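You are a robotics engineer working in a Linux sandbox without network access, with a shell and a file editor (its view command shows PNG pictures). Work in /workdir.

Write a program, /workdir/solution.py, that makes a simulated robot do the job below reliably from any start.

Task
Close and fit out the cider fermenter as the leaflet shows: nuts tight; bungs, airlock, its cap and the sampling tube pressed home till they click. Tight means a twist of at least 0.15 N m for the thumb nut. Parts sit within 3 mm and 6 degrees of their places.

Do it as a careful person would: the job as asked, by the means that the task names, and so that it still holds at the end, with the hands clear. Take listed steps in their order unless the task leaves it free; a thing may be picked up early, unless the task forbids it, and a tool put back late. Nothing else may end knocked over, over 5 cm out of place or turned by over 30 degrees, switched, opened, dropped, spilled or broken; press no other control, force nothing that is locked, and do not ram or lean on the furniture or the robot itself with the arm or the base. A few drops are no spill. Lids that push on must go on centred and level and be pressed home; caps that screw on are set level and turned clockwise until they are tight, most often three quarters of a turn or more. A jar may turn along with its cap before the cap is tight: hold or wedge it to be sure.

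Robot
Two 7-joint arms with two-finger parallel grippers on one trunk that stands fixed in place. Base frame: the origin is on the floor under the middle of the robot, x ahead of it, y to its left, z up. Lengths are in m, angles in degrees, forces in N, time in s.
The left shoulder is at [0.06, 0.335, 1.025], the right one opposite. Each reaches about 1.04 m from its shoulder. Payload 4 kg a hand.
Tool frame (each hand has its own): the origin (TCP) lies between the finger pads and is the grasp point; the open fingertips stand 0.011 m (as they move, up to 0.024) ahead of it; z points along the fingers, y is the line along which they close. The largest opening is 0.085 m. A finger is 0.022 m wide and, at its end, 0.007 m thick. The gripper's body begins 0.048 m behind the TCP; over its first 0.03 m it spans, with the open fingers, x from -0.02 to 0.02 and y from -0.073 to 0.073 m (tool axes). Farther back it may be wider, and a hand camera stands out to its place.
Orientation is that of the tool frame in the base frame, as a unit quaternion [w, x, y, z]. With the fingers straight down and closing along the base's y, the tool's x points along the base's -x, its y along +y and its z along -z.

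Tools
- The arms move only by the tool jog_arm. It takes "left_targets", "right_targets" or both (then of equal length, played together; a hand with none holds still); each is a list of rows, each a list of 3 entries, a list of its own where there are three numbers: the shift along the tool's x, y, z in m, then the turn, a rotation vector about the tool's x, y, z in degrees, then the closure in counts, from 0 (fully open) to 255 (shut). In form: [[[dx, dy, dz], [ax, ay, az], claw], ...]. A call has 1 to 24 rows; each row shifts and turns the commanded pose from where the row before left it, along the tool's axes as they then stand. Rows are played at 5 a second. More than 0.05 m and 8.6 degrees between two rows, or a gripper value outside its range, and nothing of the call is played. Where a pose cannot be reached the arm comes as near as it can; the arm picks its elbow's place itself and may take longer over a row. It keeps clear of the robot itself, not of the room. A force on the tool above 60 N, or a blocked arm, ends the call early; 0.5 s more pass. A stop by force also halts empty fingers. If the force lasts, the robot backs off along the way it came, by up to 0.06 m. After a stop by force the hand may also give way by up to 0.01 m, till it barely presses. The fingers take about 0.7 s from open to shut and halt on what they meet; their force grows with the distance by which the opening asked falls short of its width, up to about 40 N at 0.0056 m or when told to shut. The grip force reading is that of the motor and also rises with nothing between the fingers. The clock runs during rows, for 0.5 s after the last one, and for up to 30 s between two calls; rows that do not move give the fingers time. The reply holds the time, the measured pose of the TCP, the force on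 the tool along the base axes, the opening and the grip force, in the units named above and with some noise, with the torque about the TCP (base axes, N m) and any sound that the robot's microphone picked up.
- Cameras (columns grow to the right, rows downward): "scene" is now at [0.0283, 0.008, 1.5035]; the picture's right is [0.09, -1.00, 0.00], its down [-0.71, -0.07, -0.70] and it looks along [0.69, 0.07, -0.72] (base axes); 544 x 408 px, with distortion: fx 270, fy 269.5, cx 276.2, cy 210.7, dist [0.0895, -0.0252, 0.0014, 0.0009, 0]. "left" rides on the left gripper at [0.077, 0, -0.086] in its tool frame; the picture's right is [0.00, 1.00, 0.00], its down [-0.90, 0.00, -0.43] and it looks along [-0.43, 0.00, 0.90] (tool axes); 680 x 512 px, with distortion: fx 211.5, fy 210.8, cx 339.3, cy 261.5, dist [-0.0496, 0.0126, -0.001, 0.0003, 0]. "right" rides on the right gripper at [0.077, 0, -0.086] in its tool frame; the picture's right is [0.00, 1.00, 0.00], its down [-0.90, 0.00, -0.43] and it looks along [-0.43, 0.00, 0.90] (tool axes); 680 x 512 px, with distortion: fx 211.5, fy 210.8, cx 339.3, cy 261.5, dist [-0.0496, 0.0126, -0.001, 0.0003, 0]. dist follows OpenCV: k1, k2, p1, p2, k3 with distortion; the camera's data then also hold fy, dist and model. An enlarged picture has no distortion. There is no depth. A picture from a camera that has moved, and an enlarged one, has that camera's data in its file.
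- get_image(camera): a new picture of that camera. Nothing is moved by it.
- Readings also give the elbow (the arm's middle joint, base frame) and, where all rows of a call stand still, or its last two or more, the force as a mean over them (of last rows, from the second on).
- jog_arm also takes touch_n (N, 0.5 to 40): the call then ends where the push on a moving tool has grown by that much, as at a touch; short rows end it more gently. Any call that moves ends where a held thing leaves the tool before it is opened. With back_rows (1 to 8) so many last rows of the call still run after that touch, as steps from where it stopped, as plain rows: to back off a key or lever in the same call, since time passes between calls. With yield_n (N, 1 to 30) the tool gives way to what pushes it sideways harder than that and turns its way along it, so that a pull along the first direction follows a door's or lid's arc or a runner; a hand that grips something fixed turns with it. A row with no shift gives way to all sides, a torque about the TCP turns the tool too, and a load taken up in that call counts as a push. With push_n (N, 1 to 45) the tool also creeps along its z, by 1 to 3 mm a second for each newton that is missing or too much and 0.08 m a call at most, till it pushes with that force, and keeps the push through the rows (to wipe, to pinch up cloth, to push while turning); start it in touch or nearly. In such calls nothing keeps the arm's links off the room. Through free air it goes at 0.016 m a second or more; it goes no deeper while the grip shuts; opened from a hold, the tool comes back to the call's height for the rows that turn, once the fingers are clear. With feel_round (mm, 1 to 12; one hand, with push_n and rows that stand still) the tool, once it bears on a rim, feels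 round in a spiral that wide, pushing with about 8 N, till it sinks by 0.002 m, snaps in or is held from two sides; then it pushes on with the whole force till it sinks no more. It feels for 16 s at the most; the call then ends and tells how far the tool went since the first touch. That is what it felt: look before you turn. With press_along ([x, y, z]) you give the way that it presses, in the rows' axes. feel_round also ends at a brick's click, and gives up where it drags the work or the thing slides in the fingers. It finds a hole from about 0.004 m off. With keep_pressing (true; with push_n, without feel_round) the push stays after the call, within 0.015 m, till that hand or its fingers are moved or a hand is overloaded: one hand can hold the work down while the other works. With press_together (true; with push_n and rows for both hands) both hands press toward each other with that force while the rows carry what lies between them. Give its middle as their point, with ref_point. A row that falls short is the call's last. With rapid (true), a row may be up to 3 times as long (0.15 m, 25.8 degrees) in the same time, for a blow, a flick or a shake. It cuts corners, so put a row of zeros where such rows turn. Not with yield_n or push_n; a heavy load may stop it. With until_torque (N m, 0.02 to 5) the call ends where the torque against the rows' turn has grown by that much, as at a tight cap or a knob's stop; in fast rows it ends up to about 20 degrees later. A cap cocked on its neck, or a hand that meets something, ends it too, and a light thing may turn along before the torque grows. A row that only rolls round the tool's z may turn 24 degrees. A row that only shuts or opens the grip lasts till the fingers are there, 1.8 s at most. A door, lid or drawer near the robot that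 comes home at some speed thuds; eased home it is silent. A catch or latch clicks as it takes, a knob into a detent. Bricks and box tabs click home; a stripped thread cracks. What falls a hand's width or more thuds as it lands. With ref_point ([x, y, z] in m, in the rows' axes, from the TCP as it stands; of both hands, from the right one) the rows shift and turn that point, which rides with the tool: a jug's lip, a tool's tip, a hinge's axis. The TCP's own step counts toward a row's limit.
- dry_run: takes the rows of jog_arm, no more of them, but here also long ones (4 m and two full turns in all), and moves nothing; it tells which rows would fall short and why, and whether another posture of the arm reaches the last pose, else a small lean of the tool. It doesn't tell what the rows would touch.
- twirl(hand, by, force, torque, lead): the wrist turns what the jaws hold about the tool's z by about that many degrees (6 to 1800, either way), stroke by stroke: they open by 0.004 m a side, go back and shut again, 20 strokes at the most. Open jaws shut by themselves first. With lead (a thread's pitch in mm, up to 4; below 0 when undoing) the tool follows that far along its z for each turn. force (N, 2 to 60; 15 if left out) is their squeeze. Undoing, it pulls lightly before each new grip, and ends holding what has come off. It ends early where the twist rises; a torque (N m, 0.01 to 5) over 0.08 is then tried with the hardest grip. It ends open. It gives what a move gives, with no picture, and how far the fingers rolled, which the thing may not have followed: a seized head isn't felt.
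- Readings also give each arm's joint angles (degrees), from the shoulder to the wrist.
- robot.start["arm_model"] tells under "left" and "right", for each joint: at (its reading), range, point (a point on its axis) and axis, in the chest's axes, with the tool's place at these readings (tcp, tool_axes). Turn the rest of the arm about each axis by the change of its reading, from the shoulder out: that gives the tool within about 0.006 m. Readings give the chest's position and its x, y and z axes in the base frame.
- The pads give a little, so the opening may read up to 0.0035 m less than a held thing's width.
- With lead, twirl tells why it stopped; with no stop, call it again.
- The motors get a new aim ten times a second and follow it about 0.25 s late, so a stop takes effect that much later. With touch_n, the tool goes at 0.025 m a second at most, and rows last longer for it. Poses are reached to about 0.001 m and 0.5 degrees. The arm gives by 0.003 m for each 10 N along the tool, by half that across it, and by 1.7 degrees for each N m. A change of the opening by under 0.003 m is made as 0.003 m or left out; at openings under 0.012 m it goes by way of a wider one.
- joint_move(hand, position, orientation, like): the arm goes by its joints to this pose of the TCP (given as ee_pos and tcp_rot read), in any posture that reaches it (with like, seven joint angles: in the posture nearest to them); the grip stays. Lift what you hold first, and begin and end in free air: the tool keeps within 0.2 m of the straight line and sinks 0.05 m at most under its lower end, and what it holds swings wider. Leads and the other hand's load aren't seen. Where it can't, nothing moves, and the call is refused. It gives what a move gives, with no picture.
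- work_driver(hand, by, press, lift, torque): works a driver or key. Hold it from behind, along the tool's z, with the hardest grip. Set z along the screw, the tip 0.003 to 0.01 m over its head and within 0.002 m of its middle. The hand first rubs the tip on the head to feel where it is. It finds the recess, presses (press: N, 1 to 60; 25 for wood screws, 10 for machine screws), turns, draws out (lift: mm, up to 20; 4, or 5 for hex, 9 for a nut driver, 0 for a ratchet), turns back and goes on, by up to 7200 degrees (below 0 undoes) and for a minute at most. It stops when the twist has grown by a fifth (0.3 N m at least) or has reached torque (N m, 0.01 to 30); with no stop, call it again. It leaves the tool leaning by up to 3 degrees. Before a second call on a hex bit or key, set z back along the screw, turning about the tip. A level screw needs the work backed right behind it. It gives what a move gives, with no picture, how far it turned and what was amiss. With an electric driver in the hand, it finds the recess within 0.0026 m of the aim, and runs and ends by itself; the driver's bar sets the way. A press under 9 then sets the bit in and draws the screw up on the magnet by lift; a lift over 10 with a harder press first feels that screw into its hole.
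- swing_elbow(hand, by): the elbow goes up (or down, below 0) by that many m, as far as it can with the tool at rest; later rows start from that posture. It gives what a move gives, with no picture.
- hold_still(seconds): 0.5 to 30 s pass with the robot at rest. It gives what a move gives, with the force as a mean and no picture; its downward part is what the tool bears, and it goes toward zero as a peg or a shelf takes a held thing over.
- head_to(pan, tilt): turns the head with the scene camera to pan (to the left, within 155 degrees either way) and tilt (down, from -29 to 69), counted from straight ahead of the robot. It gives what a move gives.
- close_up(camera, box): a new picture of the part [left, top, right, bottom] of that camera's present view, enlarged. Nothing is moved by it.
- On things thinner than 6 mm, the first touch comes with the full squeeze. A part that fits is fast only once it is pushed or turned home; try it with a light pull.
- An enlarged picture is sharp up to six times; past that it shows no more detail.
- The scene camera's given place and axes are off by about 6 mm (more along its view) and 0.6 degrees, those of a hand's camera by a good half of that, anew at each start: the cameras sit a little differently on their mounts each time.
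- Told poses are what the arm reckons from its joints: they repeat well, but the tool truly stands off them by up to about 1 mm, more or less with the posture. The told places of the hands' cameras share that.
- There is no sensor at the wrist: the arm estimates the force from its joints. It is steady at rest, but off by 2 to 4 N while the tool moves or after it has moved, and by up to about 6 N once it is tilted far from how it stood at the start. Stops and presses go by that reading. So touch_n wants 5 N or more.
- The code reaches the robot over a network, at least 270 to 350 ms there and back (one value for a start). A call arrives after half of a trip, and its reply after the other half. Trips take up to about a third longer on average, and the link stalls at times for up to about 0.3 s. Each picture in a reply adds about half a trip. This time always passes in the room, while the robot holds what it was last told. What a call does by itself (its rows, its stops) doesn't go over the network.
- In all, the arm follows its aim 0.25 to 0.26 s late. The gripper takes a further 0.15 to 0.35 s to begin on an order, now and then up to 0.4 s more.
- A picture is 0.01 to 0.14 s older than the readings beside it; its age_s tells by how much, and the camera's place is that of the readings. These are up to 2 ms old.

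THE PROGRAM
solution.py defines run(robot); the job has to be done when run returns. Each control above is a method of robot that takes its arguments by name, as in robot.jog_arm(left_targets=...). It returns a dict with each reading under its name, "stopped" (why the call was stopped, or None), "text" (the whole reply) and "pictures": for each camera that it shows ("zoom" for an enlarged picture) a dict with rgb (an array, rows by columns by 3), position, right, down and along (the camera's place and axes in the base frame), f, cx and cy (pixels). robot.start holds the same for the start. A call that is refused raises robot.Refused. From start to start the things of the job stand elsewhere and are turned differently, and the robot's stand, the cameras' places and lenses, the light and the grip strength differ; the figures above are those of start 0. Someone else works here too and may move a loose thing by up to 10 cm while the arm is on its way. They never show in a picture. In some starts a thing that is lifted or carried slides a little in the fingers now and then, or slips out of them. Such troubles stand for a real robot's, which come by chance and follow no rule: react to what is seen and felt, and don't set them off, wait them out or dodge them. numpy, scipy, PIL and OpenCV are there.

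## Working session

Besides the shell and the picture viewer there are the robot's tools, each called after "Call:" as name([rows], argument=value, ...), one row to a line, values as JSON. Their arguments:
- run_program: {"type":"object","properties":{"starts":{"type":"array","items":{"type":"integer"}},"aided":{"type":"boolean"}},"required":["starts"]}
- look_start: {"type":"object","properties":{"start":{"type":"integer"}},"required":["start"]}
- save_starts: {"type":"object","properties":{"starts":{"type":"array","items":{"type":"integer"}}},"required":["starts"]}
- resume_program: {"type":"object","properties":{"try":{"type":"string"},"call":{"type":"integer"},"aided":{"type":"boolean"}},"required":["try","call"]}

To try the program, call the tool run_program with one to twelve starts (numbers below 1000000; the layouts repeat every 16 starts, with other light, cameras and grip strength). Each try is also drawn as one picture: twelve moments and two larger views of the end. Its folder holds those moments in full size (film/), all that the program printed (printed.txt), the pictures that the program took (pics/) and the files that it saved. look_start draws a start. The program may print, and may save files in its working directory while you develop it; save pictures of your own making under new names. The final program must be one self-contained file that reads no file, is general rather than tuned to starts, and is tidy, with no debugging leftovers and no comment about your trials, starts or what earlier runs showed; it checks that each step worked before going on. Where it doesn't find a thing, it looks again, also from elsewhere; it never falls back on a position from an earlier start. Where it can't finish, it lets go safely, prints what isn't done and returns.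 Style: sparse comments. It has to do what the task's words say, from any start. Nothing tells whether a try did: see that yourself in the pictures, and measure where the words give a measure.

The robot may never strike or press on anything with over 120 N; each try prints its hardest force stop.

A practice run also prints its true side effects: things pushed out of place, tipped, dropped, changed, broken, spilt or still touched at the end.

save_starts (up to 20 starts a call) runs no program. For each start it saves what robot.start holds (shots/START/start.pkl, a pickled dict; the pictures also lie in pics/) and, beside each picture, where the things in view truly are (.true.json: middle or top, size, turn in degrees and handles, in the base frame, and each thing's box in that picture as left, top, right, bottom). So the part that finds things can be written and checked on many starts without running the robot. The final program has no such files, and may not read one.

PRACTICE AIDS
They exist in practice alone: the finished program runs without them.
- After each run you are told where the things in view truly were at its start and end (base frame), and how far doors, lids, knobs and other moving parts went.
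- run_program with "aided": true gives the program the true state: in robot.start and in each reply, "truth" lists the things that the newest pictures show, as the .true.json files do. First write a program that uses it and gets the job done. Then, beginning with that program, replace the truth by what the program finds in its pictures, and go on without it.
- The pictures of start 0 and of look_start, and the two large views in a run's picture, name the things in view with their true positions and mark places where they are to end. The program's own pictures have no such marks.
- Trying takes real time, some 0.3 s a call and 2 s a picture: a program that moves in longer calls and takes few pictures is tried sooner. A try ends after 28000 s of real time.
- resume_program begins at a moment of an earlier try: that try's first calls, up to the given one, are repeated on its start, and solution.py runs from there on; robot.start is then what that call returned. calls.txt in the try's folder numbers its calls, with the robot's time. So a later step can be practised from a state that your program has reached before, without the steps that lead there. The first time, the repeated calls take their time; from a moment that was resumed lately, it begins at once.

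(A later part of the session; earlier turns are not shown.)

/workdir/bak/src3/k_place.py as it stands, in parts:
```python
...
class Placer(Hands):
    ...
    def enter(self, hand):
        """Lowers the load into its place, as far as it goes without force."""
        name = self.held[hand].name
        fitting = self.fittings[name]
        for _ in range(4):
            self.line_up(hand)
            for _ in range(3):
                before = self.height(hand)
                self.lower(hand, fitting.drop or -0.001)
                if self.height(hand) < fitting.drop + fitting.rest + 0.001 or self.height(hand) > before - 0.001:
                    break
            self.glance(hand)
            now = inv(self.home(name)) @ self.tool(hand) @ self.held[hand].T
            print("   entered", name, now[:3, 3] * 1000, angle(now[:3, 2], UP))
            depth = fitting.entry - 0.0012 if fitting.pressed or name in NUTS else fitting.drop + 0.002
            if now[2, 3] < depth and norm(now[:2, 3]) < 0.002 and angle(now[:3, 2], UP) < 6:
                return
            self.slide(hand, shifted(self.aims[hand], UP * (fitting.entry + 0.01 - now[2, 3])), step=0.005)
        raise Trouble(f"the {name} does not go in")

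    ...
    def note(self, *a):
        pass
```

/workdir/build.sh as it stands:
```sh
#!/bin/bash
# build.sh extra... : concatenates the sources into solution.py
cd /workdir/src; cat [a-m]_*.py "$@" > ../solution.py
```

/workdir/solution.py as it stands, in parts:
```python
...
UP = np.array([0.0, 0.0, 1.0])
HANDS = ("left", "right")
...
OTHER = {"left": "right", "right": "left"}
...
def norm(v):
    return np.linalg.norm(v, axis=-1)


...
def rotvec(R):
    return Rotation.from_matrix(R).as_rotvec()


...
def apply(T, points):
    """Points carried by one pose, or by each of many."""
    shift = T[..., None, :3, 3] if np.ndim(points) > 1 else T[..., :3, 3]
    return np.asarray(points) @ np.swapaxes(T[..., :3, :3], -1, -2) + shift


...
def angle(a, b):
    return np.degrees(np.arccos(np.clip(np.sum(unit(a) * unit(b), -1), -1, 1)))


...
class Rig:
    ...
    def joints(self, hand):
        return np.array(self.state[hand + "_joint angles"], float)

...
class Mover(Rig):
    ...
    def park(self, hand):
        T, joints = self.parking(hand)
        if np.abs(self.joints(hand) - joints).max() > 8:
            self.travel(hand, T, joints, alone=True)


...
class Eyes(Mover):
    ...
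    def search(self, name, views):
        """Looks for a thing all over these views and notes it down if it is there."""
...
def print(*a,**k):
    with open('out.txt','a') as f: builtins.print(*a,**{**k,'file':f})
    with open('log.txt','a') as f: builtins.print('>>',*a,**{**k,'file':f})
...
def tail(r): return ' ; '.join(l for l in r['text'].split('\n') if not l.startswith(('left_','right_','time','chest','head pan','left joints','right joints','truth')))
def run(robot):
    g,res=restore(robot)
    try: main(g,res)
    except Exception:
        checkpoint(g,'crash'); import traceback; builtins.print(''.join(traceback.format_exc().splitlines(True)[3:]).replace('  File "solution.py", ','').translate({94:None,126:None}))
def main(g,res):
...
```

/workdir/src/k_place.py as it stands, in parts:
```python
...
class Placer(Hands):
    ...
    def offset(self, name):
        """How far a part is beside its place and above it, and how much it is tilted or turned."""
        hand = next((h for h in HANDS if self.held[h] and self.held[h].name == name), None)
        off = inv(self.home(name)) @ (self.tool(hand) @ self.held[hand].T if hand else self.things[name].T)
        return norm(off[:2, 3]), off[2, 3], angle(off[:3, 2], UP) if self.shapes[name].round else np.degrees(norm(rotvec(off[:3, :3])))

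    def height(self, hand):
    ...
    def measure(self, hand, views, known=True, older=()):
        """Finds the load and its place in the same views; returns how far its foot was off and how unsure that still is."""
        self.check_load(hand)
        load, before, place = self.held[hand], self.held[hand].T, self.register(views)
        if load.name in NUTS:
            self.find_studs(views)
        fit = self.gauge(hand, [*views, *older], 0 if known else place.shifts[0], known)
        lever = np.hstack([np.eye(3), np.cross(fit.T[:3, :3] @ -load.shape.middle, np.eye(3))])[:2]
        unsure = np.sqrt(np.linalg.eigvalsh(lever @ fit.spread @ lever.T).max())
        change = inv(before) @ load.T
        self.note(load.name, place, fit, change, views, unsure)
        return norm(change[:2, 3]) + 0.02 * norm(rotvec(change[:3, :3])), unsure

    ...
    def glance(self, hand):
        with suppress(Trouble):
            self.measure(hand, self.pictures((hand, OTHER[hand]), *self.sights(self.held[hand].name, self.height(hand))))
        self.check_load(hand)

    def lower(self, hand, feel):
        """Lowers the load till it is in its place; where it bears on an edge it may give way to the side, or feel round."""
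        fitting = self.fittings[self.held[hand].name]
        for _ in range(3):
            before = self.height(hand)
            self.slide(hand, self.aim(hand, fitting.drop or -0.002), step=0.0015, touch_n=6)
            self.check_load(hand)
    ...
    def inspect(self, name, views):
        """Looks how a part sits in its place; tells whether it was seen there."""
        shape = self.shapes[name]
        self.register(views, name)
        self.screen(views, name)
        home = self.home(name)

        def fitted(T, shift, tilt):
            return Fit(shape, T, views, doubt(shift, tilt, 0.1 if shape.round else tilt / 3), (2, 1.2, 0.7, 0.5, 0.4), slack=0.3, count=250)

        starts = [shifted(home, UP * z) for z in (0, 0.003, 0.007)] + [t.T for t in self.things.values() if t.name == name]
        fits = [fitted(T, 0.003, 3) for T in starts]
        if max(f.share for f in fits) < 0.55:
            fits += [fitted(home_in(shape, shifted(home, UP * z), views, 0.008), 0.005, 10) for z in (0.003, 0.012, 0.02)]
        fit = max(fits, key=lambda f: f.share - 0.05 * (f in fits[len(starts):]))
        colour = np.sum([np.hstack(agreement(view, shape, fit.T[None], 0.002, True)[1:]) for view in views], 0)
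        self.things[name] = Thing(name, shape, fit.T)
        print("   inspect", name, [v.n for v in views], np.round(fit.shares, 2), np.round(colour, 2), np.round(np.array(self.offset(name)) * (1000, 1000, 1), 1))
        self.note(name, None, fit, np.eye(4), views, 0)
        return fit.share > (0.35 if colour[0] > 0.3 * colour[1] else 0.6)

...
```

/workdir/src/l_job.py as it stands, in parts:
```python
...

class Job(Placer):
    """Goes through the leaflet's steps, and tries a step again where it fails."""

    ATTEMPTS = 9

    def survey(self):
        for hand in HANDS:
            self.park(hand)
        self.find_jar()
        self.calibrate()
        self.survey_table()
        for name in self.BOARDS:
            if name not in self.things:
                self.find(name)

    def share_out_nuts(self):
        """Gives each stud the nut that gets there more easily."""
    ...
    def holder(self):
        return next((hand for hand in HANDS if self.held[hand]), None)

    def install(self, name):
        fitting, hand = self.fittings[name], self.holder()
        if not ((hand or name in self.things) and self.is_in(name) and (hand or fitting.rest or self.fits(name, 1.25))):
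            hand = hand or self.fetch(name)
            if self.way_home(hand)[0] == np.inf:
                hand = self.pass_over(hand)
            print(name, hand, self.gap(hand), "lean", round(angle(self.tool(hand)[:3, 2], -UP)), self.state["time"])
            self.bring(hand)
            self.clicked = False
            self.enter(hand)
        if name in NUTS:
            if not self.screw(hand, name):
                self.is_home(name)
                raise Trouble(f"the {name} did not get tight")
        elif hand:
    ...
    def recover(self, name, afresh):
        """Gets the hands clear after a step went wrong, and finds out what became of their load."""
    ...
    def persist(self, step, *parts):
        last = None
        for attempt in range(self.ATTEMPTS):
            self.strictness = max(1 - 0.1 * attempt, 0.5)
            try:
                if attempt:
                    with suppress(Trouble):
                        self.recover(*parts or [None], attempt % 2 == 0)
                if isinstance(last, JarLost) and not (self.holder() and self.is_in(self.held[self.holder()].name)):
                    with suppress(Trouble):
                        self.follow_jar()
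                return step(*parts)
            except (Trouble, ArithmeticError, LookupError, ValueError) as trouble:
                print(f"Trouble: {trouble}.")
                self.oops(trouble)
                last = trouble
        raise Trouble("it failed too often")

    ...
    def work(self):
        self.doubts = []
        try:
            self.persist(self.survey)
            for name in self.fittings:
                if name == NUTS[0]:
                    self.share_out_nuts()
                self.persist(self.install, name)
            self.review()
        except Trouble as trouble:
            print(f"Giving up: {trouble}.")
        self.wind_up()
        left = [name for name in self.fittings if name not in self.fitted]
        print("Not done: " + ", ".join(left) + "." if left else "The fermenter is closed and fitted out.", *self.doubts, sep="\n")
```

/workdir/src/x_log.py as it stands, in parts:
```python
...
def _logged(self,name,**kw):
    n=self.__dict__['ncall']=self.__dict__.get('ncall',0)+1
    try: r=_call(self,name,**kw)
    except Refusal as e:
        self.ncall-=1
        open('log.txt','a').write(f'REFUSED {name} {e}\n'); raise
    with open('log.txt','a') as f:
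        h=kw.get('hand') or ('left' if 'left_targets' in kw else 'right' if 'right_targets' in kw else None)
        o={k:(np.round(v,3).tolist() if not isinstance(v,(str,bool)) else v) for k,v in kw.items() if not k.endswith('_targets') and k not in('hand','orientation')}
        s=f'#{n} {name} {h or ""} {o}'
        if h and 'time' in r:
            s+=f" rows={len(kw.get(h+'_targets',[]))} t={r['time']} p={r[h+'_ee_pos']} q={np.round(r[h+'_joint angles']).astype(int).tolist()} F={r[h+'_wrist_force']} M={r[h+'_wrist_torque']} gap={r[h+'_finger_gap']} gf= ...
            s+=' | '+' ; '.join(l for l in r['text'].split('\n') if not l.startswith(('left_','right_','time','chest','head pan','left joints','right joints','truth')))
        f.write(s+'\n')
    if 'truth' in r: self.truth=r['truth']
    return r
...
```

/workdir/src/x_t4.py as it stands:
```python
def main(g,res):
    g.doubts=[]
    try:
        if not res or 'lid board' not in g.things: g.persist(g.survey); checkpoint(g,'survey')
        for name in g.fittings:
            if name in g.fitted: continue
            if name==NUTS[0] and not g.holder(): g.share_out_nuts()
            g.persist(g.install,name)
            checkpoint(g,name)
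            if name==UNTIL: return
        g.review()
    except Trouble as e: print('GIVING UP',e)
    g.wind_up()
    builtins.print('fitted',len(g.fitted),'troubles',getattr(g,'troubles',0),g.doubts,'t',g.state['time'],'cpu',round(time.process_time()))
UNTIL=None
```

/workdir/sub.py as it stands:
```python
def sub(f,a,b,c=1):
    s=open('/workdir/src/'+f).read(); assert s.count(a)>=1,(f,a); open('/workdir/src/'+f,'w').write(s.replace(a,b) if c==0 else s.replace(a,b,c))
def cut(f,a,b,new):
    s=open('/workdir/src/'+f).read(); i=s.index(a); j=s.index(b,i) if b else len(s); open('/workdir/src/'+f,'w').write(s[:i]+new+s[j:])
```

```bash
cd /workdir && cat src/b_shapes.py src/d_fit.py src/e_find.py
```

```text
# ---------------------------------------------------------------- shapes (given in mm, kept in m)

class Piece:
    """A solid made from a plane figure."""

    CELL = 0.0002

    def draw(self, figure):
        self.low = figure.min(0) - 3 * self.CELL
        size = ((figure.max(0) - self.low) / self.CELL).astype(int) + 5
        mask = np.zeros(size[::-1], np.uint8)
        cv2.fillPoly(mask, [np.round((figure - self.low) / self.CELL * 16).astype(np.int32)], 1, shift=4)
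        self.mask = ndimage.binary_erosion(mask, iterations=2)

    def within(self, a, b):
        i = np.clip(((b - self.low[1]) / self.CELL + 0.5).astype(int), 0, self.mask.shape[0] - 1)
        j = np.clip(((a - self.low[0]) / self.CELL + 0.5).astype(int), 0, self.mask.shape[1] - 1)
        return self.mask[i, j]

    def crossed(self, points, rays, ends):
        """Which of these stretches of rays pass through the piece."""
        mid = np.sum((self.middle - points) * rays, -1)
        half = np.sqrt(np.maximum(self.radius ** 2 - norm(self.middle - points) ** 2 + mid ** 2, 0))
        slope = np.where(np.abs(rays[:, 2]) < 1e-6, 1e-6, rays[:, 2])
        levels = np.sort((self.heights - points[:, 2:]) / slope[:, None], 1)
        t0 = np.maximum(np.maximum(mid - half, levels[:, 0]), 0.0)
        t1 = np.minimum(np.minimum(mid + half, levels[:, 1]), ends)
        hit = t1 > t0
        if hit.any():
            t = t0[hit, None] + (t1 - t0)[hit, None] * np.linspace(0.02, 0.98, 26)
            hit[hit] = self.holds(points[hit, None] + t[..., None] * rays[hit, None]).any(1)
        return hit


def along_outline(corners, spacing):
    """Points and directions along a polyline."""
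    steps = np.diff(corners, axis=0)
    marks = np.concatenate([[0], np.cumsum(norm(steps))])
    count = max(int(marks[-1] / spacing + 0.5123), 1)
    s = (np.arange(count) + 0.5) / count * marks[-1]
    k = np.searchsorted(marks, s) - 1
    return corners[k] + unit(steps[k]) * (s - marks[k])[:, None], unit(steps[k])


class Round(Piece):
    """A solid of revolution: (radius, height) corners, from its underside outward and up."""

    def __init__(self, profile, colour=None, at=(0, 0), lines=(), quiet=(), plain=False):
        p = self.profile = np.array(profile, float) / 1000
        self.colour, self.at = colour, np.array([*at, 0]) / 1000
        self.heights = np.array([p[:, 1].min(), p[:, 1].max()])
        self.middle = self.at + UP * self.heights.mean()
        self.radius = np.hypot(p[:, 0].max(), np.ptp(self.heights) / 2)
        self.draw(np.where(p == [0, np.inf], [-0.001, 0], p))
        steps = np.roll(p, -1, 0) - p
        bent = (angle(steps, np.roll(steps, 1, 0)) > 25) & (not plain)
        self.circles = [c for k, c in enumerate(p) if bent[k] and c[0] > 0 and k not in quiet]
        self.circles += [np.array(c) / 1000 for c in lines]
        self.walls = [(a, d) for a, d in zip(p, steps) if d[1] > 0.0012 and a[0] > 0 and not plain]

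    def holds(self, P):
        return self.within(np.hypot(P[..., 0] - self.at[0], P[..., 1] - self.at[1]), P[..., 2])

    def edges(self, eye, spacing):
        eye = eye - self.at
        facing, points, tangents = azimuth(eye), [np.zeros((0, 3))], [np.zeros((0, 3))]
        for r, z in self.circles:
            count = max(int(2 * np.pi * r / spacing), 6)
            out = heading(facing + (np.arange(count) + 0.5) * 360 / count)
            points.append(r * out + z * UP)
            tangents.append(np.cross(UP, out))
        for a, d in self.walls:
            c = (a[0] - (a[1] - eye[2]) * d[0] / d[1]) / max(np.hypot(*eye[:2]), 1e-6)
            if abs(c) < 0.95:
                rz = along_outline(np.array([a, a + d]), spacing)[0]
                for out in heading(facing + np.degrees(np.arccos(c)) * np.array([1, -1])):
                    points.append(rz[:, :1] * out + rz[:, 1:] * UP)
                    tangents.append(np.tile(unit(d[0] * out + d[1] * UP), (len(rz), 1)))
        return np.vstack(points) + self.at, np.vstack(tangents)

    def skin(self, spacing):
        points = []
        for a, b in zip(self.profile, np.roll(self.profile, -1, 0)):
            if max(a[0], b[0]) > 0:
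                for r, z in np.linspace(a, b, int(norm(b - a) / spacing) + 1, endpoint=False):
                    count = int(2 * np.pi * r / spacing) + 3
                    points.append(r * heading(np.arange(count) * 360 / count) + z * UP)
        return np.vstack(points) + self.at


class Slab(Piece):
    """An outline between two heights, with a bore in its middle."""

    CELL = 0.0003

    def __init__(self, outline, bottom, top, colour=None, bore=0, plain=False):
        self.outline, self.colour, self.bore, self.plain = np.array(outline, float) / 1000, colour, bore / 1000, plain
        self.heights = np.array([bottom, top]) / 1000
        self.middle = np.array([*(self.outline.min(0) + self.outline.max(0)) / 2, self.heights.mean()])
        self.radius = np.hypot(norm(self.outline - self.middle[:2]).max(), np.ptp(self.heights) / 2)
        self.draw(self.outline)

    def holds(self, P):
        level = np.abs(P[..., 2] - self.middle[2]) < np.ptp(self.heights) / 2 - 0.0003
        return level & self.within(P[..., 0], P[..., 1]) & (norm(P[..., :2]) >= self.bore)

    def border(self, spacing):
        xy, d = along_outline(np.vstack([self.outline, self.outline[:1]]), spacing)
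        points = [np.column_stack([xy, np.full(len(xy), z)]) for z in self.heights]
        return np.vstack(points), np.tile(np.column_stack([d, np.zeros(len(d))]), (2, 1))

    def edges(self, eye, spacing):
        return np.zeros((2, 0, 3)) if self.plain else self.border(spacing)

    def skin(self, spacing):
        low, high = self.outline.min(0), self.outline.max(0)
        x, y = np.meshgrid(np.arange(low[0], high[0], spacing), np.arange(low[1], high[1], spacing))
        inside = self.within(x, y) & (np.hypot(x, y) >= self.bore)
        face = np.column_stack([x[inside], y[inside], np.full(inside.sum(), self.heights[1])])
        return np.vstack([face, self.border(spacing)[0]])


class Shape:
    def __init__(self, *pieces):
        self.pieces, self.skins, self.sketches = pieces, {}, {}
        points = self.skin(0.004)
        self.middle = (points.min(0) + points.max(0)) / 2
        self.radius = norm(points - self.middle).max()
        self.height = points[:, 2].max()
        self.round = all(isinstance(p, Round) and not p.at.any() for p in pieces)
        self.hollow = self.round and self.radius > 3 * self.height
        self.main = max((p for p in pieces if p.colour), key=lambda p: p.mask.shape[1] * p.CELL, default=None)
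        self.solid = not self.hollow and any(p.colour not in ("wood", None) for p in pieces)

    def skin(self, grain):
        if grain not in self.skins:
            self.skins[grain] = np.vstack([p.skin(grain) for p in self.pieces])
        return self.skins[grain]

    def hides(self, points, eye):
        rays, hidden = unit(eye - points), np.zeros(len(points), bool)
        near = norm(np.cross(self.middle - points, rays)) < self.radius
        if near.any():
            for piece in self.pieces:
                hidden[near] |= piece.crossed(points[near], rays[near], norm(eye - points[near]))
        return hidden

    def edges(self, eye, spacing):
        """Points on the edges that show from the eye, and the edges' directions there."""
        points, tangents = map(np.vstack, zip(*[p.edges(eye, spacing) for p in self.pieces]))
        seen = ~self.hides(points, eye)
        return points[seen], tangents[seen]

    def patches(self, eye, count):
        """Points well inside the coloured faces that show from the eye, and their colours."""
        points, colours = [], []
        for piece in (p for p in self.pieces if p.colour):
            P = np.random.default_rng(0).permutation(piece.skin(self.radius / 14))[:10 * count]
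            P = P[~self.hides(P, eye)]
            rays = unit(eye - P)
            across = unit(np.cross(rays, [0.1, 0.2, 1]))
            for aside in (across, -across, np.cross(rays, across), np.cross(across, rays)):
                inside = piece.crossed(P + 0.0012 * aside - 0.02 * rays, rays, np.full(len(P), 0.03))
                P = np.where(inside[:, None], P, np.nan)
            points.append(P[np.isfinite(P[:, 0])][:count if piece is self.main else count // 2])
            colours += [piece.colour] * len(points[-1])
        return np.vstack(points), np.array(colours)

    def lumps(self, T):
        return [apply(T, p.skin(p.radius / 4)) for p in self.pieces]

    def sketch(self, eye):
        """A few edge points and coloured points, as seen from about that side."""
        R = spin(2, np.arctan2(eye[1], eye[0]) * self.round)
        side = tuple(np.round(unit((eye - self.middle) @ R) * (10 if self.round else 5)))
        if side not in self.sketches:
            eye = self.middle + unit(side) * max(0.35, 3 * self.radius)
            points, tangents = self.edges(eye, self.radius / 20)
            step = len(points) // 90 + 1
            self.sketches[side] = (points[::step], tangents[::step], *self.patches(eye, 24))
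        *vectors, colours = self.sketches[side]
        return (*[v @ R.T for v in vectors], colours)


class Group(Shape):
    """Shapes that stand fast together."""

    def __init__(self, members):
        self.members = members
        super().__init__()

    def skin(self, grain):
        return np.vstack([apply(T, shape.skin(grain)) for shape, T in self.members])

    def hides(self, points, eye):
        return np.any([shape.hides(apply(inv(T), points), apply(inv(T), eye)) for shape, T in self.members], 0)

    def edges(self, eye, spacing):
        found = [(shape.edges(apply(inv(T), eye), spacing), T) for shape, T in self.members]
        points = np.vstack([apply(T, p) for (p, _), T in found])
        seen = ~self.hides(points, eye)
        return points[seen], np.vstack([d @ T[:3, :3].T for (_, d), T in found])[seen]


def arc(centre, radius, first, last, count=9):
    return (np.array(centre) + radius * heading(np.linspace(first, last, count))[:, :2]).tolist()


def rod(radius, bottom, top, **more):
    return Round([(0, bottom), (radius, bottom), (radius, top), (0, top)], **more)


def eared_disc(radius, ear, stud, pin):
    """The outline of the lid, and of the flange under it."""
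    slant, neck = np.degrees(np.arctan2(stud, pin)), np.degrees(np.arcsin(ear / radius))
    return (arc((0, 0), radius, 180 + neck, 360 - neck, 40) + arc((stud, 0), ear, -90, slant)
            + arc((0, pin), ear, slant, 180 - slant) + arc((-stud, 0), ear, 180 - slant, 270))


# ---------------------------------------------------------------- fitting shapes to pictures

# Ranges of log(red / green), log(green / blue) and log brightness, all against white.
COLOURS = {
    "red": (0.7, 9, -0.4, 0.42, -3, 1), "orange": (0.5, 1.4, 0.3, 1.3, -2.2, 1), "yellow": (0, 0.55, 0.62, 9, -2, 1),
    "green": (-9, -0.18, 0.05, 2, -2.8, 1), "blue": (-9, 0, -9, -0.3, -3, 1), "black": (-0.3, 0.3, -0.35, 0.25, -9, -1.0),
    "brass": (0.1, 0.9, 0.3, 9, -3, 1), "pale": (-0.3, 0.07, -0.2, 0.09, -1.3, 1),
    "white": (-0.08, 0.07, -0.1, 0.09, -0.8, 1), "board": (0.01, 0.15, 0.1, 0.3, -1.2, 0.5), "wood": (0.1, 0.45, 0.17, 0.7, -1.6, 0.5),
    "cloth": (0.35, 9, -0.3, 0.2, -2.2, 1),
}
MAP_CORNER, MAP_SIZE = np.array([0.42, -0.75]), np.array([0.75, 1.5])


def sample(image, uv):
    uv = uv.astype(np.float32)
    flat = uv.reshape(len(uv), -1, 2)
    out = cv2.remap(image, flat[..., 0], flat[..., 1], cv2.INTER_LINEAR, borderMode=cv2.BORDER_REPLICATE)
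    return out.reshape(uv.shape[:-1] + image.shape[2:])


class View:
    """An enlarged picture and the pose of its camera."""

    def __init__(self, camera, picture, mount, hands=(), white=None):
        self.camera, self.rgb, self.white = camera, picture["rgb"], white
        self.hands = self.screens = list(hands)
        axes = np.column_stack([picture[k] for k in ("right", "down", "along")])
        self.T = pose(Rotation.from_matrix(axes).as_matrix(), picture["position"]) @ mount
        self.f, self.centre = picture["f"], np.array([picture["cx"], picture["cy"]])
        self.size = np.array(self.rgb.shape[1::-1])
        self.tone = cv2.GaussianBlur(np.log(self.rgb.astype(np.float32) + 20), (0, 0), 0.7)
        self.grains, self.masks = {}, {}

    @property
    def eye(self):
        return self.T[:3, 3]

    def project(self, P):
        x, y, z = self.T[:3, :3].T @ np.reshape(P, (-1, 3)).T - (self.eye @ self.T[:3, :3])[:, None]
        z = self.f / np.maximum(z, 1e-3)
        return np.stack([x * z + self.centre[0], y * z + self.centre[1]], -1).reshape(np.shape(P)[:-1] + (2,))

    def ray(self, uv):
        xy = (uv - self.centre) / self.f
        return unit(np.concatenate([xy, np.ones_like(xy[..., :1])], -1) @ self.T[:3, :3].T)

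    def on_level(self, uv, z):
        d = self.ray(uv)
        return self.eye + d * (z - self.eye[2]) / np.minimum(d[..., 2:], -1e-3)

    def pixel(self, P):
        """The size of a pixel at that place."""
        return max((P - self.eye) @ self.T[:3, 2], 0.02) / self.f

    def hues(self):
        red, green, blue = np.moveaxis(np.log(cv2.GaussianBlur(self.rgb, (0, 0), 1.0).astype(np.float32) + 6), -1, 0)
        return np.stack([red - green, green - blue, np.maximum(np.maximum(red, green), blue)], -1)

    def like(self, colour, uv=None):
        """How well the picture, or some points of it, match a colour: from 0 to 1."""
        if colour not in self.masks:
            hues, (low, high) = self.hues(), (np.reshape(COLOURS[colour], (3, 2)).T + self.white).astype(np.float32)
            a, b, c = np.moveaxis(np.minimum(hues - low, high - hues), -1, 0)
            self.masks[colour] = (255 * np.clip(0.5 + np.minimum(np.minimum(a, b), c) / 0.04, 0, 1)).astype(np.uint8)
        return (self.masks[colour] if uv is None else sample(self.masks[colour], uv)) / np.float32(255)

    def covered(self, screens):
        """The pixels that these things take up."""
        mask = np.zeros(self.rgb.shape[:2], np.uint8)
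        for shape, T in screens:
            for corners in apply(T, shape.corners) if isinstance(shape, Gripper) else shape.lumps(T):
                if ((corners - self.eye) @ self.T[:3, 2]).max() > 0.01:
                    cv2.fillConvexPoly(mask, cv2.convexHull(np.clip(self.project(corners), -9e3, 9e3).astype(np.int32)), 1)
        return mask > 0

    def patches(self, mask, level, area):
        """The convex hulls of the parts of a mask that are larger than that area, in square metres."""
        hulls = np.zeros(mask.shape, np.uint8)
        for contour in cv2.findContours(mask.astype(np.uint8), cv2.RETR_EXTERNAL, cv2.CHAIN_APPROX_SIMPLE)[0]:
            if cv2.contourArea(contour) > 200 and cv2.contourArea(self.on_level(contour[:, 0], level)[:, :2].astype(np.float32)) > area:
                cv2.fillConvexPoly(hulls, cv2.convexHull(contour), 1)
        return hulls > 0

    def grain(self, blur, uv):
< truncated lines 306-352 >
... s in (-1.5, 0, 1.5)]
    tone = (a + b + c) / 3
    slope = norm(tone[:, 2:] - tone[:, :-2]) / 2
    skew = norm(c - a)[:, 1:-1] / 3
    mid = slope[:, 1:-1]
    clear = np.maximum(mid - 1.5 * skew[:, 1:-1], 0)
    clear = clear ** 2 / (clear ** 2 + 0.025 ** 2)
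    peak = (mid >= slope[:, :-2]) & (mid > slope[:, 2:])
    merit = peak * clear * mid ** 0.3 * np.exp(-0.5 * (steps[2:-2] / (0.6 * reach)) ** 2)
    k, rows = merit.argmax(1), np.arange(len(uv))
    before, at, after = slope[rows, k], slope[rows, k + 1], slope[rows, k + 2]
    fine = np.clip(0.5 * (after - before) / np.maximum(2 * at - before - after, 1e-6), -0.5, 0.5)
    return steps[2:-2][k] + fine, clear[rows, k] * peak[rows, k]


def doubled(normals):
    return np.stack([normals[..., 0] ** 2 - normals[..., 1] ** 2, 2 * normals[..., 0] * normals[..., 1]], -1)


def best_shift(view, shape, T, reach, depth=0.0):
    """The shift, up to the reach across the view and the depth along it, that lays the shape best on the edges."""
    _, uv, normals, length = outline(view, shape, T)
    if len(uv) < 5:
        return np.zeros(3)
    middle = apply(T, shape.middle)
    pixel, centre, away = view.pixel(middle), view.project(middle), middle - view.eye
    steps = np.linspace(-1, 1, 25) * reach / pixel
    grid = np.stack(np.meshgrid(steps, steps), -1).reshape(-1, 2)
    blur, found = 0.7 * (steps[1] - steps[0]), []
    for farther in np.linspace(-1, 1, 7) * depth / norm(away) if depth else [0.0]:
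        match = np.sum(view.grain(blur, centre + (uv - centre) / (1 + farther) + grid[:, None]) * doubled(normals), -1) @ length
        match *= 1 - 0.1 * (norm(grid) / steps[-1]) ** 2
        found.append((match.max(), farther * away + view.T[:3, :2] @ grid[match.argmax()] * pixel))
    return max(found, key=lambda f: f[0])[1]


def twist(T, change, about):
    return shifted(turned(T, Rotation.from_rotvec(change[3:]).as_matrix(), about), change[:3])


def doubt(shift, tilt, turn=None, axes=np.eye(3)):
    """Weights that tie a pose to its first guess; shifts in m and angles in degrees, along the axes."""
    angles = np.radians(np.ones(3) * (tilt if turn is None else [tilt, tilt, turn]))
    W = np.zeros((6, 6))
    W[:3, :3] = axes @ np.diag(1 / (np.ones(3) * shift) ** 2) @ axes.T
    W[3:, 3:] = axes @ np.diag(1 / angles ** 2) @ axes.T
    return W


class Fit:
    """Moves a shape till its edges lie on those of the pictures.

    Each view may shift a little; with mounts, the cameras' seats are corrected too."""

    SLACK = {"left": 0.0005, "right": 0.0005, "scene": 0.002}

    def __init__(self, shape, T, views, ties, reaches=(3, 2, 1.2, 0.7, 0.5, 0.5), slack=1.0, mounts=None,
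                 search=0.0, count=150):
        self.shape, self.views, self.T = shape, views, T
        cameras = sorted({v.camera for v in views}) if mounts else []
        size = 6 + 3 * len(views) + 6 * len(cameras)
        shifts = [slice(6 + 3 * k, 9 + 3 * k) for k in range(len(views))]
        seats = {c: slice(size - 6 * k - 6, size - 6 * k) for k, c in enumerate(cameras)}
        prior, x = np.zeros((size, size)), np.zeros(size)
        prior[:6, :6] = ties
        for view, k in zip(views, shifts):
            prior[k, k] = np.eye(3) / (slack * self.SLACK[view.camera]) ** 2
        for camera, k in seats.items():
            prior[k, k] = doubt(0.006, 0.6) if camera == "scene" else doubt(0.003, 0.35)
        told = [v.T for v in views]
        if search:
            for view, k in zip(views, shifts):
                for reach in (search, search / 3):
                    x[k] -= best_shift(view, shape, shifted(T, -x[k]), reach, reach)
                view.T = shifted(view.T, x[k])
        for reach in reaches:
            H, g = prior.copy(), -prior @ x
            for view, k in zip(views, shifts):
                P, J, off, weight = self.measure(view, reach / 1000, count)
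                rows = np.zeros((len(P), size))
                rows[:, :6] = np.hstack([J, np.cross(P - apply(self.T, shape.middle), J)])
                rows[:, k] = -J
                if mounts:
                    R = view.T[:3, :3]
                    rows[:, seats[view.camera]] = -np.hstack([J @ R, np.cross(P - view.eye, J) @ R])
                H += rows.T @ (rows * weight[:, None])
                g += rows.T @ (off * weight)
            step = np.linalg.solve(H, g)
            x += step
            self.T = twist(self.T, step[:6], apply(self.T, shape.middle))
            for view, first, k in zip(views, told, shifts):
                seat = twist(np.eye(4), x[seats[view.camera]], np.zeros(3)) if mounts else np.eye(4)
                view.T = shifted(first @ seat, x[k])
        self.spread = np.linalg.inv(H)[:6, :6]
        self.judge(count)
        self.poses = [v.T for v in views]
        for view, first in zip(views, told):
            view.T = first
        for camera, k in seats.items():
            mounts[camera] = mounts[camera] @ twist(np.eye(4), x[k], np.zeros(3))

    def measure(self, view, reach, count):
        P, uv, normals, length = outline(view, self.shape, self.T, count)
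        if len(P) < 5:
            return np.zeros((0, 3)), np.zeros((0, 3)), np.zeros(0), np.zeros(0)
        pixel = view.pixel(apply(self.T, self.shape.middle))
        reach = max(reach / pixel, 2.0)
        off, clear = nearest_edges(view, uv, normals, reach)
        depth = (P - view.eye) @ view.T[:3, 2]
        J = np.column_stack([normals, -np.sum(normals * (uv - view.centre), 1) / view.f])
        J = J @ view.T[:3, :3].T * (view.f / depth)[:, None]
        noise = max(1.2, 0.0003 / pixel, 0.25 * reach)
        weight = clear * length / length.max() / (1 + (off / (0.4 * reach)) ** 2) / noise ** 2
        return P, J, off, weight

    def judge(self, count):
        """Notes the share of the edges that were found in each view."""
        self.shares, self.lengths, self.marks = [], [], []
        for view in self.views:
            P, uv, normals, length = outline(view, self.shape, self.T, count)
            found = np.zeros(len(P))
            if len(P):
                close = max(0.0003 / view.pixel(apply(self.T, self.shape.middle)), 0.9)
                off, clear = nearest_edges(view, uv, normals, 2 * close)
                found = clear * np.exp(-0.5 * (off / close) ** 2)
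            self.lengths.append(length.sum())
            self.marks.append((P, found, length))
            self.shares.append(found @ length / max(length.sum(), 1e-9))
        self.share = np.dot(self.shares, self.lengths) / max(sum(self.lengths), 1e-9)
        self.least = min(share for share, length in zip(self.shares, self.lengths) if length >= 0.15 * max(self.lengths))

    def share_from(self, pivot):
        """The share of the edges found, where those far from the pivot count more."""
        P, found, length = map(np.concatenate, zip(*self.marks))
        weights = length * (norm(P - pivot) + 0.01) ** 2
        return found @ weights / max(weights.sum(), 1e-12)

    def keep(self):
        """Leaves the views where they agree with the shape."""
        for view, T in zip(self.views, self.poses):
            view.T = T
        return self


# ---------------------------------------------------------------- finding shapes in pictures

def agreement(view, shape, poses, blur, screened=False):
    """How well edges and colours of the picture bear out each of some like poses, and how much of the shape shows."""
    first = poses[0]
    points, tangents, patches, colours = shape.sketch(apply(inv(first), view.eye))
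    P, pixel = apply(first, points), view.pixel(apply(first, shape.middle))
    step = view.project(P + 0.001 * tangents @ first[:3, :3].T) - view.project(P)
    weights, shades = norm(step) / norm(step).sum(), np.full(len(patches), 1 / max(len(patches), 1))
    if screened:
        weights, shades = weights * view.shows(P), shades * view.shows(apply(first, patches))
    uv = view.project(apply(poses, points))
    edges = (np.sum(view.grain(blur / pixel, uv) * doubled(unit(step)), -1) * view.framed(uv)) @ -weights
    uv, colour = view.project(apply(poses, patches)), np.zeros(len(poses))
    for name in set(colours):
        k = colours == name
        colour += (view.like(name, uv[:, k]) * view.framed(uv[:, k])) @ shades[k]
    return edges, colour, shades.sum()


def colour_factor(share):
    return np.minimum(share + 0.45, 1) * np.minimum(share / 0.25, 1)


def mouth_sign(views, shape, T):
    """Above zero if the ends of a cup are dark and light as its pose demands."""
    vote = 0.0
    for view in views:
        facing = unit(view.eye - apply(T, shape.middle)) @ T[:3, 2]
        end = apply(T, 0.003 * heading(np.arange(0, 360, 60.0)) + UP * shape.height * (facing > 0))
        wall = apply(T, shape.sketch(apply(inv(T), view.eye))[2])
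        if view.shows(end).all() and len(wall):
            inside, around = (sample(view.hues()[..., 2], view.project(P)[None]) for P in (end, wall))
            vote += facing * np.clip(np.median(inside) - np.percentile(around, 80) + 0.45, -0.3, 0.3)
    return vote


def attitudes(shape):
    """Ways in which a shape may stand or lie."""
    if not shape.round:
        return rot(UP, np.arange(0, 360, 6.0))
    step = 15 if shape.height > 0.05 else 30
    rings = [(8, 60)] if shape.hollow else [(25, 45), (55, 30), (85, step), (110, 30)]
    axes = [UP, *([] if shape.hollow else [-UP]), *[-sight(np.arange(0, 360.0, s), np.full(360 // s, t)) for t, s in rings]]
    return np.array([align(UP, axis) for axis in np.vstack(axes)])


def sight(towards, slant):
    """The direction that looks down, slanted towards an azimuth."""
    slant = np.radians(slant)[..., None]
    return heading(np.asarray(towards, float)) * np.sin(slant) - UP * np.cos(slant)


def spots(views, shape, supports, count):
    """Places where a patch of the shape's colour and size shows in all views that look there."""
    main = shape.main
    cell = max(0.003, main.radius / 10)
    r = np.hypot(*np.mgrid[-20:21, -20:21]) * cell / main.radius
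    inner, outer = (np.abs(r - 0.9) < 0.1, np.abs(r - 0.5) < 0.2) if shape.hollow else (r < 0.6, np.abs(r - 1.5) < 0.35)
    kernel = (inner / inner.sum() - 0.8 * outer / outer.sum()).astype(np.float32)
    images = []
    for view in views:
        free = ~view.covered([(s, T) for s, T in view.screens if s.solid])
        if shape.round:
            paper = view.patches(ndimage.binary_opening(free & (view.like("white") > 0.5), iterations=2), supports[0][0], 0.005)
            free &= ~ndimage.binary_dilation(paper, iterations=5)
        images.append((255 * np.dstack([view.like(main.colour) * free, free])).astype(np.uint8))
    rests = -((shape.skin(0.004) - main.middle) @ attitudes(shape)[:, 2].T).min(0)
    found = []
    for level, there in supports:
        for z in level + np.unique(np.round(rests / 0.008)) * 0.008:
            votes = sum(view.laid_flat(image, z, cell) for view, image in zip(views, images))
            merit = cv2.filter2D(votes[..., 0] / (votes[..., 1] + 1.5), -1, kernel)
            peaks = np.argwhere((merit == cv2.dilate(merit, np.ones((7, 7)))) & (merit > 0.06))
            places = np.column_stack([MAP_CORNER + peaks * cell, np.full(len(peaks), z)])
            found += [(merit[i, j], p) for (i, j), p, ok in zip(peaks, places, there(places)) if ok]
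    kept = []
    for _, place in sorted(found, key=lambda f: -f[0]):
        if len(kept) < count and all(norm((place - p)[:2]) > 0.9 * main.radius for p in kept):
            kept.append(place)
    return kept


def likelihood(views, shape, poses, blur):
    edges, colour, _ = np.mean([np.broadcast_arrays(*agreement(view, shape, poses, blur)) for view in views], 0)
    return (edges + 0.2) * (colour_factor(colour) + 0.3 * colour)


def guesses(views, shape, spot, supports):
    """Likely poses of a shape near a spot, with their merits. Supports are levels and tests of where they lie."""
    main, found = shape.main, []
    steps = np.linspace(-1, 1, 9 if shape.round else 13) * main.radius * (0.6 if main.radius < 0.03 else 0.3)
    grid = np.stack(np.meshgrid(steps, steps, [0.0]), -1).reshape(-1, 3) + spot * (1, 1, 0)
    for R in attitudes(shape):
        rest = -((shape.skin(0.004) - main.middle) @ R[2]).min()
        places = [grid + UP * (level + rest) for level, there in supports if there(grid).any() and abs(level + rest - spot[2]) < 0.05]
        if places:
            poses = pose(R, np.vstack(places) - R @ main.middle)
            merit = likelihood(views, shape, poses, 0.8 * (steps[1] - steps[0]))
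            found.append((merit.max(), poses[merit.argmax()]))
    return found


def distinct(shape, found, count):
    """The best guesses that differ in their attitudes."""
    kept, k = [], 2 if shape.round else 0
    for merit, T in sorted(found, key=lambda f: -f[0]):
        if merit > 0.08 and len(kept) < count and all(angle(K[:3, k], T[:3, k]) > 40 for K in kept):
            kept.append(T)
    return kept


def home_in(shape, T, views, reach=0.006, tilts=True):
    """Random steps, smaller and smaller, towards the pose that suits all views best."""
    dice = np.random.default_rng(1)
    for size in reach * np.array([1, 0.6, 0.35, 0.2]):
        steps = dice.normal(size=(150, 3))
        steps[0] = 0
        spins = np.outer(steps @ T[:3, 2], T[:3, 2])
        axes = (steps - spins) * tilts + spins * (not shape.round)
        for turning in {False, axes.any()}:
            if turning:
                turns = Rotation.from_rotvec(axes * min(size / shape.main.radius * 0.8, 0.3)).as_matrix()
                poses = turned(T, turns, apply(T, shape.main.middle))
            else:
                poses = shifted(np.tile(T, (len(steps), 1, 1)), steps * size * (1, 1, 1 if shape.round or tilts else 0.4))
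            scores = [agreement(view, shape, poses, max(size / 2, 0.001), True) for view in views]
            T = poses[np.argmax(sum(edges + 0.7 * colour for edges, colour, _ in scores))]
    return T


def along_lines(view, shape, floor):
    """Poses in which a long, thin shape would lie along one of the view's straight lines, with their merits."""
    edges = cv2.Canny(view.rgb, 60, 120) * ~view.covered([(s, T) for s, T in view.screens if s.solid])
    level = floor(view.eye)
    length = 0.4 * shape.height / view.pixel(view.on_level(view.size / 2, level))
    lines, found = cv2.HoughLinesP(edges, 1, np.radians(1), int(length / 2), None, length, 4), []
    for line in () if lines is None else lines.reshape(-1, 2, 2):
        for uv in (line, line[::-1]):
            foot, top = view.on_level(uv, floor(view.on_level(uv, level))[:, None] + [[0.003], [0.013]])
            if 0.35 < norm(top - foot) / shape.height < 1.1:
                poses = pose(align(UP, top - foot), foot + np.arange(-0.04, 0.006, 0.003)[:, None] * unit(top - foot))
                merit = agreement(view, shape, poses, 0.0015)[0]
                found.append((merit.max(), poses[merit.argmax()]))
    return found
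```

```bash
cd /workdir && cat > /tmp/e1.py <<'EOF'
from sub import *
import re
for f in ('k_place.py','l_job.py'):
    s=open('src/'+f).read().split('\n')
    out=[]
    for l in s:
        t=l.strip()
        if t.startswith(('print("   ','self.note(','self.oops(','print(name, hand')): l+='  # DBG'
        out.append(l)
    open('src/'+f,'w').write('\n'.join(out))
sub('k_place.py','''        return norm(off[:2, 3]), off[2, 3], angle(off[:3, 2], UP) if self.shapes[name].round else np.degrees(norm(rotvec(off[:3, :3])))
''','''        shape = self.shapes[name]
        shift = apply(off, shape.middle) - shape.middle
        return norm(shift[:2]), shift[2], angle(off[:3, 2], UP) if shape.round else np.degrees(norm(rotvec(off[:3, :3])))
''')
sub('l_job.py','''            except (Trouble, ArithmeticError, LookupError, ValueError) as trouble:''','''            except MISHAPS as trouble:''')
sub('l_job.py','''class Job(Placer):''','''MISHAPS = (Trouble, ArithmeticError, LookupError, ValueError, cv2.error)


class Job(Placer):''')
sub('l_job.py','''    ATTEMPTS = 9
''','''    ATTEMPTS = 9

    def __init__(self, robot):
        super().__init__(robot)
        self.doubts = []
''')
sub('l_job.py','''        with suppress(Trouble):
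            if self.holder():
                self.recover(None, True)
        for hand in HANDS:
            with suppress(Trouble):
                self.park(hand)

    def work(self):
        self.doubts = []
        try:''','''        for _ in range(4):
            with suppress(*MISHAPS):
                if self.holder():
                    self.recover(None, True)
            for hand in HANDS:
                with suppress(*MISHAPS):
                    self.park(hand)

    def work(self):
        try:''')
sub('l_job.py','''        except Trouble as trouble:
            print(f"Giving up: {trouble}.")''','''        except MISHAPS as trouble:
            print(f"Giving up: {trouble}.")''')
open('src/l_job.py','a').write('''

def run(robot):
    Job(robot).work()
''')
EOF
PYTHONPATH=/workdir python3 /tmp/e1.py && grep -n "DBG" src/*.py | cut -c1-120 && cat > final.sh <<'EOF'
#!/bin/bash
cd /workdir/src; cat [a-m]_*.py | grep -v '  # DBG$' > ../solution.py
EOF
chmod +x final.sh; tail -25 src/l_job.py; ./lg runs/027_start79 186 193 | cut -c1-250
```

```text
src/k_place.py:108:        self.note(load.name, place, fit, change, views, unsure)  # DBG
src/k_place.py:160:            print("   entered", name, np.round(np.array(self.offset(name)) * (1000, 1000, 1), 1))  # 
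src/k_place.py:179:            print("   press", push, self.force(hand), round((start - self.tool(hand)[2, 3]) * 1000, 1
src/k_place.py:231:            print("   twirl", tail(reply), round((self.tool(hand)[2, 3] - top) * 1000, 1), round(angl
src/k_place.py:256:        print("   inspect", name, [v.n for v in views], np.round(fit.shares, 2), np.round(colour, 2),
src/k_place.py:257:        self.note(name, None, fit, np.eye(4), views, 0)  # DBG
src/l_job.py:50:            print(name, hand, self.gap(hand), "lean", round(angle(self.tool(hand)[:3, 2], -UP)), self.st
src/l_job.py:117:                self.oops(trouble)  # DBG
        for _ in range(4):
            with suppress(*MISHAPS):
                if self.holder():
                    self.recover(None, True)
            for hand in HANDS:
                with suppress(*MISHAPS):
                    self.park(hand)

    def work(self):
        try:
            self.persist(self.survey)
            for name in self.fittings:
                if name == NUTS[0]:
                    self.share_out_nuts()
                self.persist(self.install, name)
            self.review()
        except MISHAPS as trouble:
            print(f"Giving up: {trouble}.")
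        self.wind_up()
        left = [name for name in self.fittings if name not in self.fitted]
        print("Not done: " + ", ".join(left) + "." if left else "The fermenter is closed and fitted out.", *self.doubts, sep="\n")


def run(robot):
    Job(robot).work()awk: fatal: cannot open file `/workdir/runs/runs/027_start79/log.txt' for reading: No such file or directory
```

```bash
cd /workdir && cat lg; grep -n -B3 -A3 "REFUSED" runs/027_start79/log.txt | cut -c1-330 | sed -n 1,30p
```

```text
#!/bin/bash
# lg RUN a b : condensed log lines of calls a..b
awk -v a=$2 -v b=$3 '/^#/{n=substr($1,2)+0} n>=a && n<=b' /workdir/runs/$1/log.txt | grep -v "^   try\|^>>  *p\[" | sed -E "s/'like': \[[^]]*\]//; s/ M=\[[^]]*\]//; s/'position': /to /; s/'box'.*//; s/ gf=[0-9.]*//; s/; the commanded pose is now the measured one//; s/jog_arm/jog/; s/joint_move/jm/" | cut -c1-${4:-230}
339-#188 jog_arm left {} rows=4 t=581.8 p=[0.8278, 0.2535, 0.8426] q=[0, 73, -11, 19, 0, 78, -137] F=[0.7, -0.1, -1.0] M=[0.01, 0.05, 0.01] gap=0.0268 gf=45.2 | 
340->> second nut left 0.0268 lean 15 581.8
341-#189 joint_move right {'position': [0.5, -0.52, 1.1], 'like': [-100.579, 21.858, -81.255, 98.685, -0.33, 49.797, 40.592]} rows=0 t=586.6 p=[0.5, -0.5199, 1.1004] q=[-97, 23, -77, 97, -1, 50, 42] F=[-0.3, 0.4, 0.3] M=[0.0, 0.2, -0.15] gap=0.0851 gf=0.1 | 
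342:REFUSED joint_move joint_move was refused: it found no way there; nothing moved
343:REFUSED joint_move joint_move was refused: it found no way there; nothing moved
344:REFUSED joint_move joint_move was refused: it found no way there; nothing moved
345-#190 joint_move left {'position': [0.792, 0.178, 1.015], 'like': [6.986, 56.625, -14.624, 23.966, 8.429, 83.439, -107.466]} rows=0 t=590.5 p=[0.7914, 0.1776, 1.0159] q=[8, 57, -11, 23, 6, 84, -107] F=[-1.7, -0.9, -0.4] M=[0.12, -0.14, 0.03] gap=0.0268 gf=44.8 | 
346:REFUSED joint_move joint_move was refused: it found no way there; nothing moved
347->> Trouble: no clear way for the left arm.
348->>       at travel:1278 < stand_off:1885 < bring:2199 < install:2446 NoWay call 190
349->> == checkpoint trouble: call 190 t=590.5 cpu=80
350-#191 hold_still  {'seconds': 1.0}
351->> second nut left 0.0268 lean 17 592.6
352:REFUSED joint_move joint_move was refused: it found no way there; nothing moved
353-#192 joint_move left {'position': [0.755, 0.142, 0.989], 'like': [10.021, 57.237, -14.991, 26.13, 8.451, 86.877, -61.522]} rows=0 t=596.4 p=[0.755, 0.1417, 0.9892] q=[10, 58, -16, 25, 10, 87, -62] F=[0.0, -1.3, -0.7] M=[0.29, 0.05, -0.07] gap=0.0268 gf=44.7 | 
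354:REFUSED joint_move joint_move was refused: it found no way there; nothing moved
355:REFUSED joint_move joint_move was refused: it found no way there; nothing moved
356-#193 joint_move left {'position': [0.716, 0.162, 0.976], 'like': [12.875, 56.652, -16.516, 29.24, 18.886, 92.944, -15.087]} rows=0 t=600.4 p=[0.7154, 0.1619, 0.9759] q=[13, 57, -16, 29, 18, 92, -15] F=[-1.4, -0.8, -1.0] M=[0.08, -0.13, -0.02] gap=0.0268 gf=45.1 | 
357-#194 joint_move left {'position': [0.657, 0.046, 0.985], 'like': [28.748, 57.168, -16.679, 28.154, 28.945, 98.072, 81.811]} rows=0 t=606.3 p=[0.6568, 0.046, 0.9846] q=[28, 58, -17, 28, 30, 98, 82] F=[-0.8, -0.8, -0.4] M=[0.05, -0.08, -0.09] gap=0.0268 gf=44.2 | 
358-#195 jog_arm left {} rows=2 t=607.5 p=[0.6566, 0.0458, 0.955] q=[28, 57, -17, 34, 29, 93, 79] F=[-0.5, -1.7, -0.9] M=[0.13, -0.06, 0.0] gap=0.0268 gf=45.0 | 
```

```bash
cd /workdir && cat > /tmp/jm.py <<'EOF'
import re,glob,numpy as np
D=[];E=[]
for f in glob.glob('runs/02[5-7]_start*/log.txt'):
    last={}
    for l in open(f):
        m=re.match(r'#\d+ (\w+) (left|right) .* q=(\[.*?\])',l)
        if not m: continue
        q=np.array(eval(m[3]))
        if m[1]=='joint_move' and m[2] in last:
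            like=np.array(eval(re.search(r"'like': (\[.*?\])",l)[1]))
            D.append(np.abs(q-last[m[2]])); E.append(np.abs(q-like).max())
        last[m[2]]=q
D=np.array(D);E=np.array(E)
print(len(D),D.max(0),np.percentile(D,[90,99],axis=0)); print(np.percentile(E,[50,90,99,100]),(E>15).sum())
print(np.sort(D[:,6])[-30:])
EOF
python3 /tmp/jm.py
python3 - <<'EOF'
import sys; sys.path.insert(0,'/workdir')
from sub import *
sub('x_log.py',"""write(f'REFUSED {name} {e}\\n')""","""write(f'REFUSED {name} {e} '+(f"{kw['hand']} from {self.joints(kw['hand']).round().tolist()} to {np.round(kw['like']).tolist()} other {self.joints(OTHER[kw['hand']]).round().tolist()}" if 'like' in kw else '')+'\\n')""")
EOF
./build.sh x_log.py x_dev.py x_t4.py && python3 -c "import ast;ast.parse(open('solution.py').read())"
```

```text
3343 [159  77 111 112 116 109 170] [[ 65.    28.    34.    46.    50.    41.    52.  ]
 [108.    52.    60.    70.    72.    63.58  93.  ]]
[ 1.461    3.6264   5.46548 25.396  ] 2
[ 96  96  97  97  97  97  99 100 101 102 104 105 105 105 106 106 108 108
 112 113 115 118 121 122 124 134 137 140 162 170]
```

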